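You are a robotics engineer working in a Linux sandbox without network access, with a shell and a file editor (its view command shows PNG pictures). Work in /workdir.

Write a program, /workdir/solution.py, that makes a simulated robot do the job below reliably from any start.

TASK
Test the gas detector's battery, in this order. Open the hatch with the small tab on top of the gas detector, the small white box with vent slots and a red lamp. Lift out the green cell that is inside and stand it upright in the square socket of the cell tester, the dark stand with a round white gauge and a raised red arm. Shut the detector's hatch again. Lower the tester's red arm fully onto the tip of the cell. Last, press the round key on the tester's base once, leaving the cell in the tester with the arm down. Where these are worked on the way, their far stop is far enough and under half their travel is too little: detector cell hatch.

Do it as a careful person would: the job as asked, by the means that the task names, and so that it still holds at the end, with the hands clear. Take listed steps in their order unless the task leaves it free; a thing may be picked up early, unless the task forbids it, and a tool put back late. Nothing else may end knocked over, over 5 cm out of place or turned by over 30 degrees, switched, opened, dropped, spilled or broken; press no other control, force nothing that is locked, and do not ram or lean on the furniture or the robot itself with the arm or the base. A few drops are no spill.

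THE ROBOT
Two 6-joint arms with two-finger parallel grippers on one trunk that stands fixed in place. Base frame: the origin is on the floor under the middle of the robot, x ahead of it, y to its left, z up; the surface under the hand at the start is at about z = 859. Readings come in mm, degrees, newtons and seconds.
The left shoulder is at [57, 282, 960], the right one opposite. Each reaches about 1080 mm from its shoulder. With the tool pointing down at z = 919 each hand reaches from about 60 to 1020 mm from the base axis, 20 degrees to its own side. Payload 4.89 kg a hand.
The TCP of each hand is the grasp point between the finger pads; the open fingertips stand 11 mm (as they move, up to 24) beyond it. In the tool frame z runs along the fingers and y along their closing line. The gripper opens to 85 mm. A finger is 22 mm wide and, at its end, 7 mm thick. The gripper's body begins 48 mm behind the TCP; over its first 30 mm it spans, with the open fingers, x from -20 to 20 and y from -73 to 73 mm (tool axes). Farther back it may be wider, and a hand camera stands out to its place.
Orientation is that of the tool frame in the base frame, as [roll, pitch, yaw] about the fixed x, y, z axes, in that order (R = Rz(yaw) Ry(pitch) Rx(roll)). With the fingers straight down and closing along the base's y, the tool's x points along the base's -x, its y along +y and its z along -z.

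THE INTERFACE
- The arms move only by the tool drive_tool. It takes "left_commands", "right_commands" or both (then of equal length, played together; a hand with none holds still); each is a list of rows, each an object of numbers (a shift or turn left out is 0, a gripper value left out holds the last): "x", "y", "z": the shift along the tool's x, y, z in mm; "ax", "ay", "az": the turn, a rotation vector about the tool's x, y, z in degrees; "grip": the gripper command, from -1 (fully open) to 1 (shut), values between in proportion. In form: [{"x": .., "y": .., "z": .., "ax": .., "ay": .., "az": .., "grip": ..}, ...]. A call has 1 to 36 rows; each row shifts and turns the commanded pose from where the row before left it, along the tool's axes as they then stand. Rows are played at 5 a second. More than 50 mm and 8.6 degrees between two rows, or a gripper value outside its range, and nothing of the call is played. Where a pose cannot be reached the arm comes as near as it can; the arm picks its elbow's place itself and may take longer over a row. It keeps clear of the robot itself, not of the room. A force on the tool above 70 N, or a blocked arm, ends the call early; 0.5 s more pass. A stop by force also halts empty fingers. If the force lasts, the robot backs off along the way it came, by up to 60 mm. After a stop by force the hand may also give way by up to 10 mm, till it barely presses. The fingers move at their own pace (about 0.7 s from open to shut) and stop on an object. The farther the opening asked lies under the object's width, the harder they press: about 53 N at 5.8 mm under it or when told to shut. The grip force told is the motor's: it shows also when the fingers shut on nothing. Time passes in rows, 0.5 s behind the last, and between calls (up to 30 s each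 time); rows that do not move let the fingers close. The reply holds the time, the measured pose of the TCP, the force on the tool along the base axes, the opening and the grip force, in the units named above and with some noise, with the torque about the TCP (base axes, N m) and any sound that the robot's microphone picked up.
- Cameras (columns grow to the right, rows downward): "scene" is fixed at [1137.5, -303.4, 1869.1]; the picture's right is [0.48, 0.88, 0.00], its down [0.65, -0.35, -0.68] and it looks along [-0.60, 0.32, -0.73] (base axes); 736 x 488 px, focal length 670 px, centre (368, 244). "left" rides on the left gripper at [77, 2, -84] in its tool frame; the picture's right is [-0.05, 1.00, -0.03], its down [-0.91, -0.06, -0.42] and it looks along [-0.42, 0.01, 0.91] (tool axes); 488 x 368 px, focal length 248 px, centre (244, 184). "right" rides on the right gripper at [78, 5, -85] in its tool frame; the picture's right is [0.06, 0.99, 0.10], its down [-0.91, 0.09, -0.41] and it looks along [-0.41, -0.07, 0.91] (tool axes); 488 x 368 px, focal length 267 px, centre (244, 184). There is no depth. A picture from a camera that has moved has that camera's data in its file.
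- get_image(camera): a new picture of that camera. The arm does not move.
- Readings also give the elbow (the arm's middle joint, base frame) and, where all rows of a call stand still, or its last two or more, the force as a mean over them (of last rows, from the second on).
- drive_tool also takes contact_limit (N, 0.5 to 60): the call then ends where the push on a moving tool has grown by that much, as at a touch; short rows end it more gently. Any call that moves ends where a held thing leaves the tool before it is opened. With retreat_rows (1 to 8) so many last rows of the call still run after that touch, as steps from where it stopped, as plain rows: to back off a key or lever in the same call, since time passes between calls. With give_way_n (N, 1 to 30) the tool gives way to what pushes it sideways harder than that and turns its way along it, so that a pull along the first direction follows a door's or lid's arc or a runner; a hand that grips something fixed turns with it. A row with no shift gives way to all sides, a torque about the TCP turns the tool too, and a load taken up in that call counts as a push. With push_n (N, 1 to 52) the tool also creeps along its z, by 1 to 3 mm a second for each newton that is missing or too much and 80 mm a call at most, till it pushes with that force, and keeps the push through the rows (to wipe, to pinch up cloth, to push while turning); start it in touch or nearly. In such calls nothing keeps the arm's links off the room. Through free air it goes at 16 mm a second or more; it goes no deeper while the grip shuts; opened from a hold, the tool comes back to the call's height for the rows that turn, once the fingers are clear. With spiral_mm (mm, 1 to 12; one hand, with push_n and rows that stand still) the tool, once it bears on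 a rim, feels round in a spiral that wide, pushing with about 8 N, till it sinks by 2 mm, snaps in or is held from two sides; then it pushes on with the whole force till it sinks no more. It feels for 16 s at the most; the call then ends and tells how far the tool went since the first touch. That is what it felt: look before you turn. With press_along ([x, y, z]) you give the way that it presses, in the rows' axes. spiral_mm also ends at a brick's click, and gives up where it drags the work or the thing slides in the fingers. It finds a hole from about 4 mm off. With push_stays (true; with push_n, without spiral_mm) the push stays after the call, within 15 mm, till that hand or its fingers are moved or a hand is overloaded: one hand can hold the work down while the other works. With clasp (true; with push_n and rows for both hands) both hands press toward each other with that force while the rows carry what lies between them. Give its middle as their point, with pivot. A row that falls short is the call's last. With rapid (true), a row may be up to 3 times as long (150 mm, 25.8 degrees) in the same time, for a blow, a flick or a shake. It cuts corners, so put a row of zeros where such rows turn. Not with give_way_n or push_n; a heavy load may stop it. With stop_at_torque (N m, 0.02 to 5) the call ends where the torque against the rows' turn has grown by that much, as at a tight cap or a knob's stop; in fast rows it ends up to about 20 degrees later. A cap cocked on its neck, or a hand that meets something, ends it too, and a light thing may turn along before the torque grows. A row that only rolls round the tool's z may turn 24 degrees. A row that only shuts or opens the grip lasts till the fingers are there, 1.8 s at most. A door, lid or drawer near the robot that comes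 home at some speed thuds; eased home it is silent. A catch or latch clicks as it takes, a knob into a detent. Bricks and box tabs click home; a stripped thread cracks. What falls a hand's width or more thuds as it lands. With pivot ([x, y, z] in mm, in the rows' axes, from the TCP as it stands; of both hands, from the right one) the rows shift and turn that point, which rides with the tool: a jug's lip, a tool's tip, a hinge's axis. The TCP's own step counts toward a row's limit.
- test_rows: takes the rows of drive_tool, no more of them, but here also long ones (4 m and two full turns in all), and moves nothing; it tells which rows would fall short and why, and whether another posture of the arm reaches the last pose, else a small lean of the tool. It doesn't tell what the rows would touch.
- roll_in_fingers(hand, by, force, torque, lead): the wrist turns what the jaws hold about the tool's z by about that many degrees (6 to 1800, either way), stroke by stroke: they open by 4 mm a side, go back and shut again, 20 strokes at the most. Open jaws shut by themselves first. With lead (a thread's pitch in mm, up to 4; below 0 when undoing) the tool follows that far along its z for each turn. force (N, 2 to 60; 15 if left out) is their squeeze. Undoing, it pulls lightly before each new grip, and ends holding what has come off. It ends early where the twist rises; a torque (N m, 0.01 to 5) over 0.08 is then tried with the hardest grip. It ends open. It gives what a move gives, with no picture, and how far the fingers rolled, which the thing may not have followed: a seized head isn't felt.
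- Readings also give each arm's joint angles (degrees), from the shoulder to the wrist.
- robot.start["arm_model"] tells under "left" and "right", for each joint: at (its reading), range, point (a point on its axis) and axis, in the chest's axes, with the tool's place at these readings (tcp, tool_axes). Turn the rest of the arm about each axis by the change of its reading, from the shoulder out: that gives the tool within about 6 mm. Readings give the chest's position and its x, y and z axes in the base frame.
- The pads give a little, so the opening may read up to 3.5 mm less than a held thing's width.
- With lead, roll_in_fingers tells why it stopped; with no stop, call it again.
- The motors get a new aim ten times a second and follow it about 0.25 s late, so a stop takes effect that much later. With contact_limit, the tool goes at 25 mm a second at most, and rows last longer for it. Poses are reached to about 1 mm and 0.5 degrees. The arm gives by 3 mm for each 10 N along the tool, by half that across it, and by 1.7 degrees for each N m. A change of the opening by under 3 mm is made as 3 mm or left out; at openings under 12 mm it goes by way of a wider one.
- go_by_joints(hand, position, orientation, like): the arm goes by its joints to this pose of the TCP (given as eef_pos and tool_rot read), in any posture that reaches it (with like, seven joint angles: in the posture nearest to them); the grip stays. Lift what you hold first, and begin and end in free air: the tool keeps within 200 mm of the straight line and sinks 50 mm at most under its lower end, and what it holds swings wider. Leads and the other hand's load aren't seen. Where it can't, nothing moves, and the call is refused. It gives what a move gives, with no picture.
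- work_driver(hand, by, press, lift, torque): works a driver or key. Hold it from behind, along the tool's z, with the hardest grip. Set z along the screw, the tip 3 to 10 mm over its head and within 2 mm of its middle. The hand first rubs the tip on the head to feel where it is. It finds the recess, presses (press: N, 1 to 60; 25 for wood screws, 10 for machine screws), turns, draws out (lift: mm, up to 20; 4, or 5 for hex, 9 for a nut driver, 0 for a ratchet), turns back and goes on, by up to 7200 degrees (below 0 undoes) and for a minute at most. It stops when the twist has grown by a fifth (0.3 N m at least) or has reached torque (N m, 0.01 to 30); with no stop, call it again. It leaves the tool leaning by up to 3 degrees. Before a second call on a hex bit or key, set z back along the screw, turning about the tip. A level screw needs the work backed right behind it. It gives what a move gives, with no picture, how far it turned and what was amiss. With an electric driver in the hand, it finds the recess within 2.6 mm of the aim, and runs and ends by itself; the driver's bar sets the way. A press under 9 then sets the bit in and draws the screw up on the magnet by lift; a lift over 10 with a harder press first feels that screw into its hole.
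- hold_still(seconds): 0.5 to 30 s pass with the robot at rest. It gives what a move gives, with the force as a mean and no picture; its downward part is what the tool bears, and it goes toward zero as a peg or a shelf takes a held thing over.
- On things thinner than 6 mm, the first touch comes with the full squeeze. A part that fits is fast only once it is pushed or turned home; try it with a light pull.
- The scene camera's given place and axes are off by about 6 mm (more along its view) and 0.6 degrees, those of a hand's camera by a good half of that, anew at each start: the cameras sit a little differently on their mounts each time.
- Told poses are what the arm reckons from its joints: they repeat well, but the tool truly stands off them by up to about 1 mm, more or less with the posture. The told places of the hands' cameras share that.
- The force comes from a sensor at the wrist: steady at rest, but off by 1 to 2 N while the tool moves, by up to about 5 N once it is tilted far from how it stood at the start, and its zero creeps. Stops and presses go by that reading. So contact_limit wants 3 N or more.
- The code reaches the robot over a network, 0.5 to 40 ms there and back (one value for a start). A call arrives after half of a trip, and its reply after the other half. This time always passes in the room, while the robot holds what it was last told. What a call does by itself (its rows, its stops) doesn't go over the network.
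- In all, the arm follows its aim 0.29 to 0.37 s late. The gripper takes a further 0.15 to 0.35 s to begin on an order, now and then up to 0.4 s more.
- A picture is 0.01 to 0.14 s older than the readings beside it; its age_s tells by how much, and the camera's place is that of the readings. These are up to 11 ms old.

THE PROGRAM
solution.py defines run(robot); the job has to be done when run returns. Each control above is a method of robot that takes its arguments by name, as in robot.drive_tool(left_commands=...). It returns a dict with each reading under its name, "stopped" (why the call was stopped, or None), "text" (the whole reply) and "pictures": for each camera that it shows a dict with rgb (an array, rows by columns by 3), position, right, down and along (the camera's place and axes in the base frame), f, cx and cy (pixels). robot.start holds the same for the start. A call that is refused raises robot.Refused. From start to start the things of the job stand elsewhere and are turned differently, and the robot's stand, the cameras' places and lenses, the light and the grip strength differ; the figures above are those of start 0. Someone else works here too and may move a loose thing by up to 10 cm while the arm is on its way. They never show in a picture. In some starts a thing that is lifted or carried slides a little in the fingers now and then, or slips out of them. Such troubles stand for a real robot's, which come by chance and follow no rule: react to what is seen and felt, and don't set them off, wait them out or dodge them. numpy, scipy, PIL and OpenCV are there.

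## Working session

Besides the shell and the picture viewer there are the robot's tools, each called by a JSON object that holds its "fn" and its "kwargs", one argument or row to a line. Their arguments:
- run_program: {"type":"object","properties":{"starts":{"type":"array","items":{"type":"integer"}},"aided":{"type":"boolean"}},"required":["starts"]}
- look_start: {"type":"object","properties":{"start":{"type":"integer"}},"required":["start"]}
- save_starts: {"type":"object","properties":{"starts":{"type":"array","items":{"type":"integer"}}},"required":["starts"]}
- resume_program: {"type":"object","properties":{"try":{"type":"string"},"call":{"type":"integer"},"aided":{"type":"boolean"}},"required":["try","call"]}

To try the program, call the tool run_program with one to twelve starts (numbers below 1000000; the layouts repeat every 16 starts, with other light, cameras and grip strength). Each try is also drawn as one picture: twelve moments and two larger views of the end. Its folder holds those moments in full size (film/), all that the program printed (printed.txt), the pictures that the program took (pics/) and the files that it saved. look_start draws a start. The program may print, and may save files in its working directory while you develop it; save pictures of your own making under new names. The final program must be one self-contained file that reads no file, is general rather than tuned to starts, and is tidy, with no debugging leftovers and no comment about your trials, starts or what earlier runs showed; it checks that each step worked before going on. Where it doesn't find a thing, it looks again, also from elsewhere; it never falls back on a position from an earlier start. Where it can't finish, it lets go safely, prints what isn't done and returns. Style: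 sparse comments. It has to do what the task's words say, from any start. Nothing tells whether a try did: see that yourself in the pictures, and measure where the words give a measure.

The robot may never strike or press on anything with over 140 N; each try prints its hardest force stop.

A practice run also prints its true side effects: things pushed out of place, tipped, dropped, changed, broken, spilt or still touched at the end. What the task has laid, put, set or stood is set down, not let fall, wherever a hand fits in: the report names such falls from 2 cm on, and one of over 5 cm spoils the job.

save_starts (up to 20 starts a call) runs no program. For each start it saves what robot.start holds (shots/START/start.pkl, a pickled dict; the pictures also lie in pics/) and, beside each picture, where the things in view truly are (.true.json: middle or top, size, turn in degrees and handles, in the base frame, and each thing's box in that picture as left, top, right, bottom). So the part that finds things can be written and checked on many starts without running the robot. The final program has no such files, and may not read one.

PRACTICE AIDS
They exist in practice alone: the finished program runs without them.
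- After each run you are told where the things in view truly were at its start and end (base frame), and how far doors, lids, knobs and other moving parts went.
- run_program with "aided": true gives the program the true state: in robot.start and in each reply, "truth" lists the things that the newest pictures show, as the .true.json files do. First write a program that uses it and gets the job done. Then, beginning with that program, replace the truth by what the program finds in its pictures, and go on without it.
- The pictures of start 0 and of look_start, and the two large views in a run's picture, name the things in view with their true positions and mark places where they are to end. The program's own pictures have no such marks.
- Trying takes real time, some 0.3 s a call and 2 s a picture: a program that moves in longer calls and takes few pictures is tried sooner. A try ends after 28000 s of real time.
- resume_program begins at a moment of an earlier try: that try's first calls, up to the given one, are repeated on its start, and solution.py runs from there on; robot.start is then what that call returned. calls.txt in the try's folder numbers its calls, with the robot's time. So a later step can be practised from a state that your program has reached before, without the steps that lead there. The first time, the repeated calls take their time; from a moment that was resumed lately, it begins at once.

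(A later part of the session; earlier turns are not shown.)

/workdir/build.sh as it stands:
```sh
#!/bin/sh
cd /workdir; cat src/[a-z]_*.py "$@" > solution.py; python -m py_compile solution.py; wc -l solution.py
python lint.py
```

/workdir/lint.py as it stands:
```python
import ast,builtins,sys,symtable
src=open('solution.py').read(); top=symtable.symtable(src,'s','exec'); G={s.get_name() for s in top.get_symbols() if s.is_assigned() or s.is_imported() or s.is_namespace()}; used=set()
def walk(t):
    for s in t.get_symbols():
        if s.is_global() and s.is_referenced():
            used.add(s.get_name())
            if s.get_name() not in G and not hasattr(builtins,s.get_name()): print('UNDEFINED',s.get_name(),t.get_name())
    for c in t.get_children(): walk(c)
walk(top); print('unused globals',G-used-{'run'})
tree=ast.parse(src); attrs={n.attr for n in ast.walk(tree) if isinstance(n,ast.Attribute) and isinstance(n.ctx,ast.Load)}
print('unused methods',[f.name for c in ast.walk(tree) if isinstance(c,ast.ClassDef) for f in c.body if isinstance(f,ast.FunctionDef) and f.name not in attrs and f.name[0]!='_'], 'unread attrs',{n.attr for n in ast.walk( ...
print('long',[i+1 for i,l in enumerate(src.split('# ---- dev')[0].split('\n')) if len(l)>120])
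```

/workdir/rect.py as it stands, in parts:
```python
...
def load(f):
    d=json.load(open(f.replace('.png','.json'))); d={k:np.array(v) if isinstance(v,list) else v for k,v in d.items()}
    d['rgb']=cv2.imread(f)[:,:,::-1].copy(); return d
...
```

{"fn": "run_program", "kwargs": {
  "starts": [200,202,204,205],
  "aided": true
}}

```text
start 200: the program ran to its end; ended at 377 s after 300 calls; force stops 0; side effects: cell1 was dropped, not set down; picture: runs/030_start200/film.png
truly, at the start (base frame, mm): detector cell hatch middle [394.0, 16.0, 829.0], turned to -0.0 degrees (shut 0.0, open 130.0); tester bay top [425.0, -124.0, 772.0], turned -97.0 degrees; tester contact arm middle [430.0, -86.0, 844.0], turned to 112.4 degrees (shut 0.0, open 120.0); cell test key middle [419.0, -171.0, 775.0], slid to -0.0 (shut 0.0, open 3.0); door key card middle [586.0, -457.0, 758.0], turned -85.0 degrees; door key card middle [525.0, -459.0, 758.0], turned -89.0 degrees; ink pad middle [587.0, 105.0, 763.0], turned -84.0 degrees; door key card middle [650.0, -455.0, 758.0], turned -87.0 degrees; wrapped lavender soap middle [590.0, -555.0, 766.0], turned -85.0 degrees; wrapped lavender soap middle [531.0, -557.0, 766.0], turned 94.0 degrees; card write key middle [777.0, -454.0, 794.0], slid to -0.0 (shut 0.0, open 3.0); detector test key middle [398.0, 73.0, 841.0], slid to -0.0 (shut 0.0, open 3.0); guest shower gel bottle middle [583.0, -615.0, 794.0], turned -85.0 degrees; guest shower gel bottle middle [534.0, -616.0, 794.0], turned -88.0 degrees; cleaned stamp middle [505.0, 18.0, 790.0], turned -91.0 degrees; dental kit box middle [650.0, -609.0, 767.0], turned -88.0 degrees
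truly, at the end (base frame, mm): detector cell hatch middle [392.0, 14.0, 829.0], turned to -0.0 degrees (shut 0.0, open 130.0); rechargeable cell middle [427.0, -133.0, 795.0], turned 104.0 degrees; tester bay top [426.0, -134.0, 772.0], turned -98.0 degrees; tester contact arm middle [427.0, -128.0, 822.0], turned to -0.0 degrees (shut 0.0, open 120.0); cell test key middle [420.0, -181.0, 775.0], slid to -0.0 (shut 0.0, open 3.0); cell tester middle [448.0, -155.0, 803.0], turned -98.0 degrees; detector test key middle [396.0, 71.0, 841.0], slid to -0.0 (shut 0.0, open 3.0); changeover card middle [532.0, -91.0, 758.0], turned -84.0 degrees; gas detector middle [395.0, 50.0, 798.0], turned -94.0 degrees; cleaned stamp middle [505.0, 18.0, 790.0], turned -91.0 degrees; shampoo drawer middle [437.0, -72.0, 622.0], slid to 0.0 (shut 0.0, open 356.0); ink pad middle [587.0, 105.0, 763.0], turned -84.0 degrees; cotton guest napkin middle [685.0, 678.0, 809.0], its own corners [[823.0, 519.0, 809.0], [804.0, 839.0, 811.0], [556.0, 832.0, 810.0], [575.0, 511.0, 810.0]], 100% lying open; door key card middle [525.0, -459.0, 758.0], turned -89.0 degrees; door key card middle [586.0, -457.0, 758.0], turned -85.0 degrees; charger contact bar middle [802.0, -209.0, 824.0], turned to -0.0 degrees (shut 0.0, open 110.0)
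truly, parts that move: detector cell hatch turns from 0 (shut) to 130 (open) degrees: -0 at the start, -0 to 130 on the way, -0 at the end; tester contact arm turns from 0 (shut) to 120 (open) degrees: 112.4 at the start, -0 to 120 on the way, -0 at the end; cell test key slides from 0 (shut) to 3 (open) mm: -0 at the start, -0 to 2.8 on the way, -0 at the end; card write key slides from 0 (shut) to 3 (open) mm: -0 at the start, -0 to -0 on the way, -0 at the end; detector test key slides from 0 (shut) to 3 (open) mm: -0 at the start, -0 to -0 on the way, -0 at the end; shampoo drawer slides from 0 (shut) to 356 (open) mm: 0 at the start, 0 to 0 on the way, 0 at the end; charger contact bar turns from 0 (shut) to 110 (open) degrees: -0 at the start, -0 to -0 on the way, -0 at the end; soaps drawer slides from 0 (shut) to 356 (open) mm: 0 at the start, 0 to 0 on the way, 0 at the end
fault ('drop', 0.6)
Looking again: the cell is not between the fingers.
Looking again: the right hand fell short of its goal (stopped in row 1 (right hand): the force on the tool changed by as much as was asked; the commanded pose now lies on the row's line, as far along as the tool got).
Looking again: the right hand fell short of its goal (stopped in row 2 (right hand): the force on the tool changed by as much as was asked; the commanded pose now lies on the row's line, as far along as the tool got).
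The cell has been tested.

start 202: the program ran to its end; ended at 388 s after 302 calls; force stops 0; side effects: none; picture: runs/030_start202/film.png
truly, at the start (base frame, mm): detector cell hatch middle [445.0, 78.0, 861.0], turned to -0.0 degrees (shut 0.0, open 130.0); tester bay top [489.0, -79.0, 804.0], turned -74.0 degrees; tester contact arm middle [478.0, -40.0, 874.0], turned to 120.0 degrees (shut 0.0, open 120.0); cell test key middle [502.0, -124.0, 807.0], slid to -0.0 (shut 0.0, open 3.0); ink pad middle [656.0, 164.0, 796.0], turned -81.0 degrees; detector test key middle [458.0, 134.0, 873.0], slid to -0.0 (shut 0.0, open 3.0); cell tester middle [517.0, -90.0, 835.0], turned -74.0 degrees; cleaned stamp middle [574.0, 73.0, 822.0], turned -88.0 degrees; gas detector middle [453.0, 114.0, 830.0], turned -103.0 degrees; changeover card middle [606.0, -23.0, 791.0], turned -80.0 degrees; door key card middle [623.0, -396.0, 791.0], turned -85.0 degrees; door key card middle [684.0, -390.0, 791.0], turned -82.0 degrees
truly, at the end (base frame, mm): detector cell hatch middle [444.0, 76.0, 861.0], turned to -0.0 degrees (shut 0.0, open 130.0); rechargeable cell middle [489.0, -79.0, 827.0], turned 42.0 degrees; tester bay top [489.0, -78.0, 804.0], turned -75.0 degrees; tester contact arm middle [488.0, -73.0, 854.0], turned to -0.0 degrees (shut 0.0, open 120.0); cell test key middle [502.0, -124.0, 807.0], slid to -0.0 (shut 0.0, open 3.0); cell tester middle [517.0, -89.0, 835.0], turned -75.0 degrees; detector test key middle [457.0, 132.0, 873.0], slid to -0.0 (shut 0.0, open 3.0); changeover card middle [606.0, -23.0, 791.0], turned -80.0 degrees; gas detector middle [452.0, 112.0, 830.0], turned -103.0 degrees; cleaned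 stamp middle [574.0, 73.0, 822.0], turned -88.0 degrees; door key card middle [623.0, -396.0, 791.0], turned -85.0 degrees; ink pad middle [656.0, 164.0, 796.0], turned -81.0 degrees; door key card middle [684.0, -390.0, 791.0], turned -82.0 degrees
truly, parts that move: detector cell hatch turns from 0 (shut) to 130 (open) degrees: -0 at the start, -0 to 130 on the way, -0 at the end; tester contact arm turns from 0 (shut) to 120 (open) degrees: 120 at the start, -0 to 120 on the way, -0 at the end; cell test key slides from 0 (shut) to 3 (open) mm: -0 at the start, -0 to 2.8 on the way, -0 at the end; detector test key slides from 0 (shut) to 3 (open) mm: -0 at the start, -0 to -0 on the way, -0 at the end; charger contact bar turns from 0 (shut) to 110 (open) degrees: -0 at the start, -0 to -0 on the way, -0 at the end; soaps drawer slides from 0 (shut) to 375 (open) mm: 0 at the start, 0 to 0 on the way, 0 at the end
fault ('drop', 0.7)
Looking again: the cell is not between the fingers.
Looking again: the right hand fell short of its goal (stopped in row 5 (right hand): the held thing left the tool; the commanded pose is now the measured one).
The cell has been tested.

start 204: the program ran to its end; ended at 347 s after 269 calls; force stops 0; side effects: none; picture: runs/030_start204/film.png
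truly, at the start (base frame, mm): detector cell hatch middle [436.0, 82.0, 949.0], turned to -0.0 degrees (shut 0.0, open 130.0); tester bay top [427.0, -71.0, 890.0], turned -83.0 degrees; tester contact arm middle [422.0, -31.0, 963.0], turned to 115.4 degrees (shut 0.0, open 120.0); cell test key middle [432.0, -118.0, 894.0], slid to -0.0 (shut 0.0, open 3.0); cell tester middle [453.0, -86.0, 923.0], turned -83.0 degrees; detector test key middle [450.0, 139.0, 961.0], slid to -0.0 (shut 0.0, open 3.0); changeover card middle [565.0, -20.0, 877.0], turned -87.0 degrees; door key card middle [534.0, -411.0, 878.0], turned -93.0 degrees; door key card middle [597.0, -414.0, 878.0], turned -89.0 degrees; gas detector middle [445.0, 118.0, 917.0], turned -104.0 degrees; door key card middle [659.0, -416.0, 878.0], turned -91.0 degrees; charger contact bar middle [827.0, -171.0, 944.0], turned to -0.0 degrees (shut 0.0, open 110.0); cleaned stamp middle [546.0, 84.0, 910.0], turned -95.0 degrees; ink pad middle [633.0, 169.0, 883.0], turned -88.0 degrees; wrapped lavender soap middle [593.0, -515.0, 901.0], turned -89.0 degrees; cell charger middle [830.0, -171.0, 896.0], turned -90.0 degrees
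truly, at the end (base frame, mm): detector cell hatch middle [435.0, 80.0, 949.0], turned to -0.0 degrees (shut 0.0, open 130.0); rechargeable cell middle [427.0, -78.0, 915.0], turned 29.0 degrees; tester bay top [428.0, -77.0, 890.0], turned -86.0 degrees; tester contact arm middle [427.0, -71.0, 941.0], turned to -0.0 degrees (shut 0.0, open 120.0); cell test key middle [431.0, -125.0, 894.0], slid to -0.0 (shut 0.0, open 3.0); cell tester middle [453.0, -94.0, 923.0], turned -86.0 degrees; detector test key middle [449.0, 136.0, 961.0], slid to -0.0 (shut 0.0, open 3.0); gas detector middle [444.0, 116.0, 917.0], turned -104.0 degrees; changeover card middle [565.0, -20.0, 877.0], turned -87.0 degrees; cleaned stamp middle [546.0, 84.0, 910.0], turned -95.0 degrees; shampoo drawer middle [473.0, -5.0, 720.0], slid to 0.0 (shut 0.0, open 354.0); ink pad middle [633.0, 169.0, 883.0], turned -88.0 degrees; door key card middle [534.0, -411.0, 878.0], turned -93.0 degrees; door key card middle [597.0, -414.0, 878.0], turned -89.0 degrees
truly, parts that move: detector cell hatch turns from 0 (shut) to 130 (open) degrees: -0 at the start, -0 to 130 on the way, -0 at the end; tester contact arm turns from 0 (shut) to 120 (open) degrees: 115.4 at the start, -0 to 115.5 on the way, -0 at the end; cell test key slides from 0 (shut) to 3 (open) mm: -0 at the start, -0 to 2.9 on the way, -0 at the end; detector test key slides from 0 (shut) to 3 (open) mm: -0 at the start, -0 to -0 on the way, -0 at the end; charger contact bar turns from 0 (shut) to 110 (open) degrees: -0 at the start, -0 to -0 on the way, -0 at the end; card write key slides from 0 (shut) to 3 (open) mm: -0 at the start, -0 to -0 on the way, -0 at the end; shampoo drawer slides from 0 (shut) to 354 (open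) mm: 0 at the start, 0 to 0 on the way, 0 at the end; soaps drawer slides from 0 (shut) to 354 (open) mm: 0 at the start, 0 to 0 on the way, 0 at the end
fault ('drop', 0.5)
Looking again: the cell is not between the fingers.
The cell has been tested.

start 205: the program ran to its end; ended at 394 s after 309 calls; force stops 0; side effects: cell1 was dropped, not set down; picture: runs/030_start205/film.png
truly, at the start (base frame, mm): detector cell hatch middle [363.0, 130.0, 861.0], turned to -0.0 degrees (shut 0.0, open 130.0); tester bay top [381.0, 0.0, 805.0], turned -82.0 degrees; tester contact arm middle [376.0, 39.0, 874.0], turned to 115.8 degrees (shut 0.0, open 120.0); cell test key middle [387.0, -45.0, 808.0], slid to -0.0 (shut 0.0, open 3.0); charger contact bar middle [759.0, -91.0, 857.0], turned to -0.0 degrees (shut 0.0, open 110.0); cell charger middle [762.0, -91.0, 810.0], turned -87.0 degrees; cell tester middle [407.0, -14.0, 836.0], turned -82.0 degrees; card write key middle [732.0, -328.0, 828.0], slid to -0.0 (shut 0.0, open 3.0); cell charger plug middle [903.0, -58.0, 956.0], turned -87.0 degrees; door key card middle [610.0, -328.0, 792.0], turned -88.0 degrees; door key card middle [549.0, -329.0, 792.0], turned -86.0 degrees; key card coder middle [771.0, -275.0, 808.0], turned -87.0 degrees; ink pad middle [555.0, 216.0, 798.0], turned -85.0 degrees; key card coder plug middle [914.0, -261.0, 956.0], turned -87.0 degrees; changeover card middle [498.0, 37.0, 792.0], turned -84.0 degrees; door key card middle [489.0, -330.0, 792.0], turned -89.0 degrees
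truly, at the end (base frame, mm): detector cell hatch middle [370.0, 158.0, 895.0], turned to 121.0 degrees (shut 0.0, open 130.0); rechargeable cell middle [392.0, 67.0, 798.0], turned -155.0 degrees; tester bay top [381.0, 0.0, 805.0], turned -82.0 degrees; tester contact arm middle [376.0, 37.0, 875.0], turned to 111.2 degrees (shut 0.0, open 120.0); cell test key middle [387.0, -45.0, 808.0], slid to -0.0 (shut 0.0, open 3.0); cell tester middle [407.0, -14.0, 836.0], turned -82.0 degrees; gas detector middle [371.0, 163.0, 831.0], turned -105.0 degrees; changeover card middle [498.0, 37.0, 792.0], turned -84.0 degrees; cleaned stamp middle [475.0, 132.0, 823.0], turned -92.0 degrees; ink pad middle [555.0, 216.0, 798.0], turned -85.0 degrees; door key card middle [489.0, -330.0, 792.0], turned -89.0 degrees; door key card middle [549.0, -329.0, 792.0], turned -86.0 degrees; charger contact bar middle [759.0, -91.0, 857.0], turned to -0.0 degrees (shut 0.0, open 110.0); cotton guest napkin middle [651.0, 783.0, 802.0], its own corners [[785.0, 626.0, 801.0], [769.0, 940.0, 803.0], [527.0, 936.0, 802.0], [542.0, 622.0, 802.0]], 100% lying open
truly, parts that move: detector cell hatch turns from 0 (shut) to 130 (open) degrees: -0 at the start, -0 to 130 on the way, 121 at the end; tester contact arm turns from 0 (shut) to 120 (open) degrees: 115.8 at the start, 111.2 to 115.8 on the way, 111.2 at the end; cell test key slides from 0 (shut) to 3 (open) mm: -0 at the start, -0 to -0 on the way, -0 at the end; charger contact bar turns from 0 (shut) to 110 (open) degrees: -0 at the start, -0 to -0 on the way, -0 at the end; card write key slides from 0 (shut) to 3 (open) mm: -0 at the start, -0 to -0 on the way, -0 at the end; detector test key slides from 0 (shut) to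 3 (open) mm: -0 at the start, -0 to -0 on the way, -0 at the end
fault ('drop', 0.35)
Looking again: the cell is not between the fingers.
Looking again: the right hand fell short of its goal (stopped in row 2 (right hand): the force on the tool changed by as much as was asked; the commanded pose now lies on the row's line, as far along as the tool got).
Looking again: the right hand fell short of its goal (stopped in row 2 (right hand): the force on the tool changed by as much as was asked; the commanded pose now lies on the row's line, as far along as the tool got).
Looking again: the right hand fell short of its goal (stopped in row 2 (right hand): the force on the tool changed by as much as was asked; the commanded pose now lies on the row's line, as far along as the tool got).
Looking again: the right hand fell short of its goal (stopped in row 2 (right hand): the force on the tool changed by as much as was asked; the commanded pose now lies on the row's line, as far along as the tool got).
Looking again: the right hand fell short of its goal (stopped in row 2 (right hand): the force on the tool changed by as much as was asked; the commanded pose now lies on the row's line, as far along as the tool got).
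Looking again: the right hand fell short of its goal (stopped in row 2 (right hand): the force on the tool changed by as much as was asked; the commanded pose now lies on the row's line, as far along as the tool got).
Stopped, as the right hand fell short of its goal (stopped in row 2 (right hand): the force on the tool changed by as much as was asked; the commanded pose now lies on the row's line, as far along as the tool got). Not done: standing the cell in the tester, shutting the hatch, lowering the red arm, pressing the key.
```

```bash
cd /workdir && grep -n "move_cell" runs/030_start200/log.txt | grep -v "look" | cut -c1-250 | tail -32
```

```text
91:132.3 move_cell/fetch_cell/take_standing_cell/pinch_cell/travel  R p[390.5, -18.9, 918.6] F[-0.1, -1.0, 0.1] w26.2 g0.0 |   E[ 0.2 -0.8 -0.2]0.1
92:136.3 move_cell/fetch_cell/take_standing_cell/pinch_cell {'contact_limit': 5} R p[392.7, 13.2, 840.0] F[-0.2, -1.0, 0.1] w26.2 g0.1 |   E[ 0.6 -0.5  0. ]0.1
93:138.0 move_cell/fetch_cell/take_standing_cell/pinch_cell  R p[392.6, 13.2, 840.0] F[-0.4, -0.9, 0.3] w13.1 g91.8 |   E[ 0.5 -0.5  0. ]0.1
94:139.9 move_cell/fetch_cell/take_standing_cell/pinch_cell  R p[392.8, 12.9, 873.9] F[-0.2, -0.8, -1.0] w13.1 g91.4 |   E[ 0.2 -0.3 -0.1]0.1
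95:141.4 move_cell/fetch_cell/take_standing_cell  R p[390.8, -16.5, 929.5] F[-0.5, -0.7, -0.8] w13.1 g91.7 |   E[ 0.4 -0.3 -0.5]0.1
96:144.3 move_cell/insert_cell  R p[405.6, -80.8, 929.4] F[0.0, 0.0, 1.2] w13.1 g91.1 |   E[ 0.5  0.2 -0.1]0.3
97:146.3 move_cell/insert_cell  R p[405.6, -80.8, 929.4] F[0.0, 0.0, 1.3] w29.4 g0.3 | thud  E[ 0.5  0.2 -0.1]0.3
98:147.8 move_cell/insert_cell  R p[405.6, -80.8, 929.4] F[0.0, 0.1, 1.2] w0.0 g73.2 |   E[ 0.5  0.2 -0.1]0.3
99:149.1 move_cell/insert_cell/insert_cell/travel  R p[415.7, -124.2, 914.8] F[0.0, -0.5, 1.1] w0.0 g73.0 |   E[ 1.  -0.2 -0. ]0.2
100:   pic 20 move_cell/insert_cell
101:150.2 move_cell/withdraw  R p[416.2, -124.7, 959.4] F[-0.3, -0.6, 0.6] w0.0 g73.0 |   E[ 0.5 -0.5 -0.4]0.2
146:181.1 move_cell/fetch_cell/take_fallen_cell/take_standing_cell/pinch_cell/travel  R p[417.5, -58.7, 897.3] F[0.2, -0.3, 0.4] w25.6 g0.0 |   E[0.5 0.  0.1]0.2
147:182.5 move_cell/fetch_cell/take_fallen_cell/take_standing_cell/pinch_cell {'contact_limit': 5} R p[417.9, -60.7, 884.8] F[0.2, -0.3, 0.5] w25.6 g0.0 |  TOUCH E[0. 0. 0.]0.0
148:184.0 move_cell/withdraw  R p[417.0, -60.4, 885.7] F[0.0, -0.6, 0.3] w39.7 g0.0 |   E[-0.9  0.3  0.9]0.0
149:185.1 move_cell/withdraw  R p[416.0, -60.0, 931.4] F[0.1, -0.5, -0.4] w39.7 g0.4 |   E[-1.   0.4  0.7]0.1
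196:219.8 move_cell/fetch_cell/take_fallen_cell/take_standing_cell/pinch_cell/travel  R p[416.9, -58.8, 898.4] F[0.4, -0.6, 0.9] w25.6 g0.0 |   E[-0.3  0.3  1.2]0.2
197:222.8 move_cell/fetch_cell/take_fallen_cell/take_standing_cell/pinch_cell {'contact_limit': 5} R p[415.8, -66.0, 846.9] F[0.5, -0.5, 0.0] w25.6 g0.4 |  TOUCH E[0. 0. 0.]0.0
198:224.3 move_cell/withdraw  R p[415.9, -65.8, 848.1] F[0.4, -0.6, 0.1] w39.7 g0.0 |   E[0.1 0.2 1.2]0.1
199:225.4 move_cell/withdraw  R p[415.3, -66.1, 893.7] F[0.4, -0.5, 0.0] w39.7 g0.4 |   E[-0.6 -0.3  0.6]0.1
246:259.7 move_cell/fetch_cell/take_fallen_cell/take_standing_cell/pinch_cell/travel  R p[417.0, -58.7, 900.1] F[0.0, -0.6, 0.6] w26.2 g0.0 |   E[ 0.2 -0.4  0.9]0.3
247:263.8 move_cell/fetch_cell/take_fallen_cell/take_standing_cell/pinch_cell {'contact_limit': 5} R p[414.9, -70.0, 816.2] F[0.6, -0.2, 0.9] w26.2 g0.1 |   E[-0.4 -0.   1.2]0.2
248:265.5 move_cell/fetch_cell/take_fallen_cell/take_standing_cell/pinch_cell  R p[414.9, -70.0, 816.1] F[0.8, -0.4, 1.1] w13.1 g91.9 |   E[-0.4 -0.   1.1]0.2
249:267.4 move_cell/fetch_cell/take_fallen_cell/take_standing_cell/pinch_cell  R p[414.7, -70.1, 850.6] F[0.5, -0.5, -0.1] w13.1 g91.5 |   E[-0.2 -0.1  0.5]0.2
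250:268.8 move_cell/fetch_cell/take_fallen_cell/take_standing_cell  R p[419.1, -40.4, 905.6] F[0.2, -0.9, 0.1] w13.1 g91.8 |   E[-0.  -0.2  0.6]0.2
251:272.5 move_cell/insert_cell/insert_cell/travel  R p[415.9, -133.5, 918.3] F[0.3, -0.6, 0.4] w13.1 g92.0 |   E[-0.2  0.1  0.9]0.5
252:   pic 47 move_cell/insert_cell/insert_cell/glance
253:273.7 move_cell/insert_cell/insert_cell  R p[415.8, -133.5, 870.3] F[0.1, -0.7, 1.1] w13.1 g91.9 |   E[-0.3  0.1  0.9]0.5
254:276.3 move_cell/insert_cell/insert_cell {'contact_limit': 4} R p[416.1, -133.4, 829.6] F[0.8, -0.6, 1.5] w13.1 g91.5 |  TOUCH E[0. 0. 0.]0.0
255:277.6 move_cell/insert_cell/insert_cell/release_cell  R p[415.7, -134.2, 829.6] F[0.2, -0.7, 0.6] w18.2 g0.0 |   E[-0.4 -0.8  0. ]0.0
256:279.3 move_cell/insert_cell/insert_cell/release_cell  R p[415.2, -134.7, 940.1] F[0.1, -0.9, 0.3] w18.2 g0.0 |   E[-0.5 -0.5  0.5]0.1
257:   pic 48 move_cell/insert_cell
```

```bash
cd /workdir && python - <<'E'
import json,glob,numpy as np
for s in range(16):
    T={}
    for f in glob.glob(f'shots/{s}/**/*.true.json',recursive=True):
        d=json.load(open(f))
        for t in (d if isinstance(d,list) else d.get('things',[])): T[t['name']]=t
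    print(s,[ (n[:6],T[n].get('size')) for n in ('cell tester','gas detector','detector cell hatch') if n in T])
E
./build.sh
```

```text
0 [('cell t', [118.0, 100.0, 100.0]), ('gas de', [116.0, 53.0, 88.0]), ('detect', None)]
1 [('cell t', [115.0, 98.0, 98.0]), ('gas de', [113.0, 52.0, 87.0]), ('detect', None)]
2 [('cell t', [107.0, 91.0, 91.0]), ('gas de', [105.0, 48.0, 80.0]), ('detect', None)]
3 [('gas de', [115.0, 52.0, 88.0]), ('detect', None)]
4 [('cell t', [117.0, 99.0, 99.0]), ('gas de', [115.0, 52.0, 88.0]), ('detect', None)]
5 [('cell t', [108.0, 92.0, 92.0]), ('gas de', [106.0, 48.0, 81.0]), ('detect', None)]
6 [('cell t', [115.0, 98.0, 98.0]), ('gas de', [113.0, 51.0, 86.0]), ('detect', None)]
7 [('cell t', [117.0, 99.0, 99.0]), ('detect', None)]
8 [('gas de', [104.0, 47.0, 79.0]), ('detect', None)]
9 [('cell t', [105.0, 89.0, 89.0]), ('gas de', [103.0, 47.0, 78.0]), ('detect', None)]
10 [('cell t', [106.0, 90.0, 90.0]), ('gas de', [104.0, 47.0, 79.0]), ('detect', None)]
11 [('cell t', [121.0, 102.0, 102.0]), ('gas de', [118.0, 54.0, 90.0]), ('detect', None)]
12 [('cell t', [107.0, 91.0, 91.0]), ('gas de', [105.0, 48.0, 80.0]), ('detect', None)]
13 [('cell t', [104.0, 88.0, 88.0]), ('detect', None)]
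14 [('cell t', [116.0, 98.0, 98.0]), ('gas de', [114.0, 52.0, 87.0]), ('detect', None)]
15 [('cell t', [105.0, 89.0, 89.0]), ('gas de', [103.0, 47.0, 79.0]), ('detect', None)]
1104 solution.py
unused globals set()
unused methods [] unread attrs set()
long []
```

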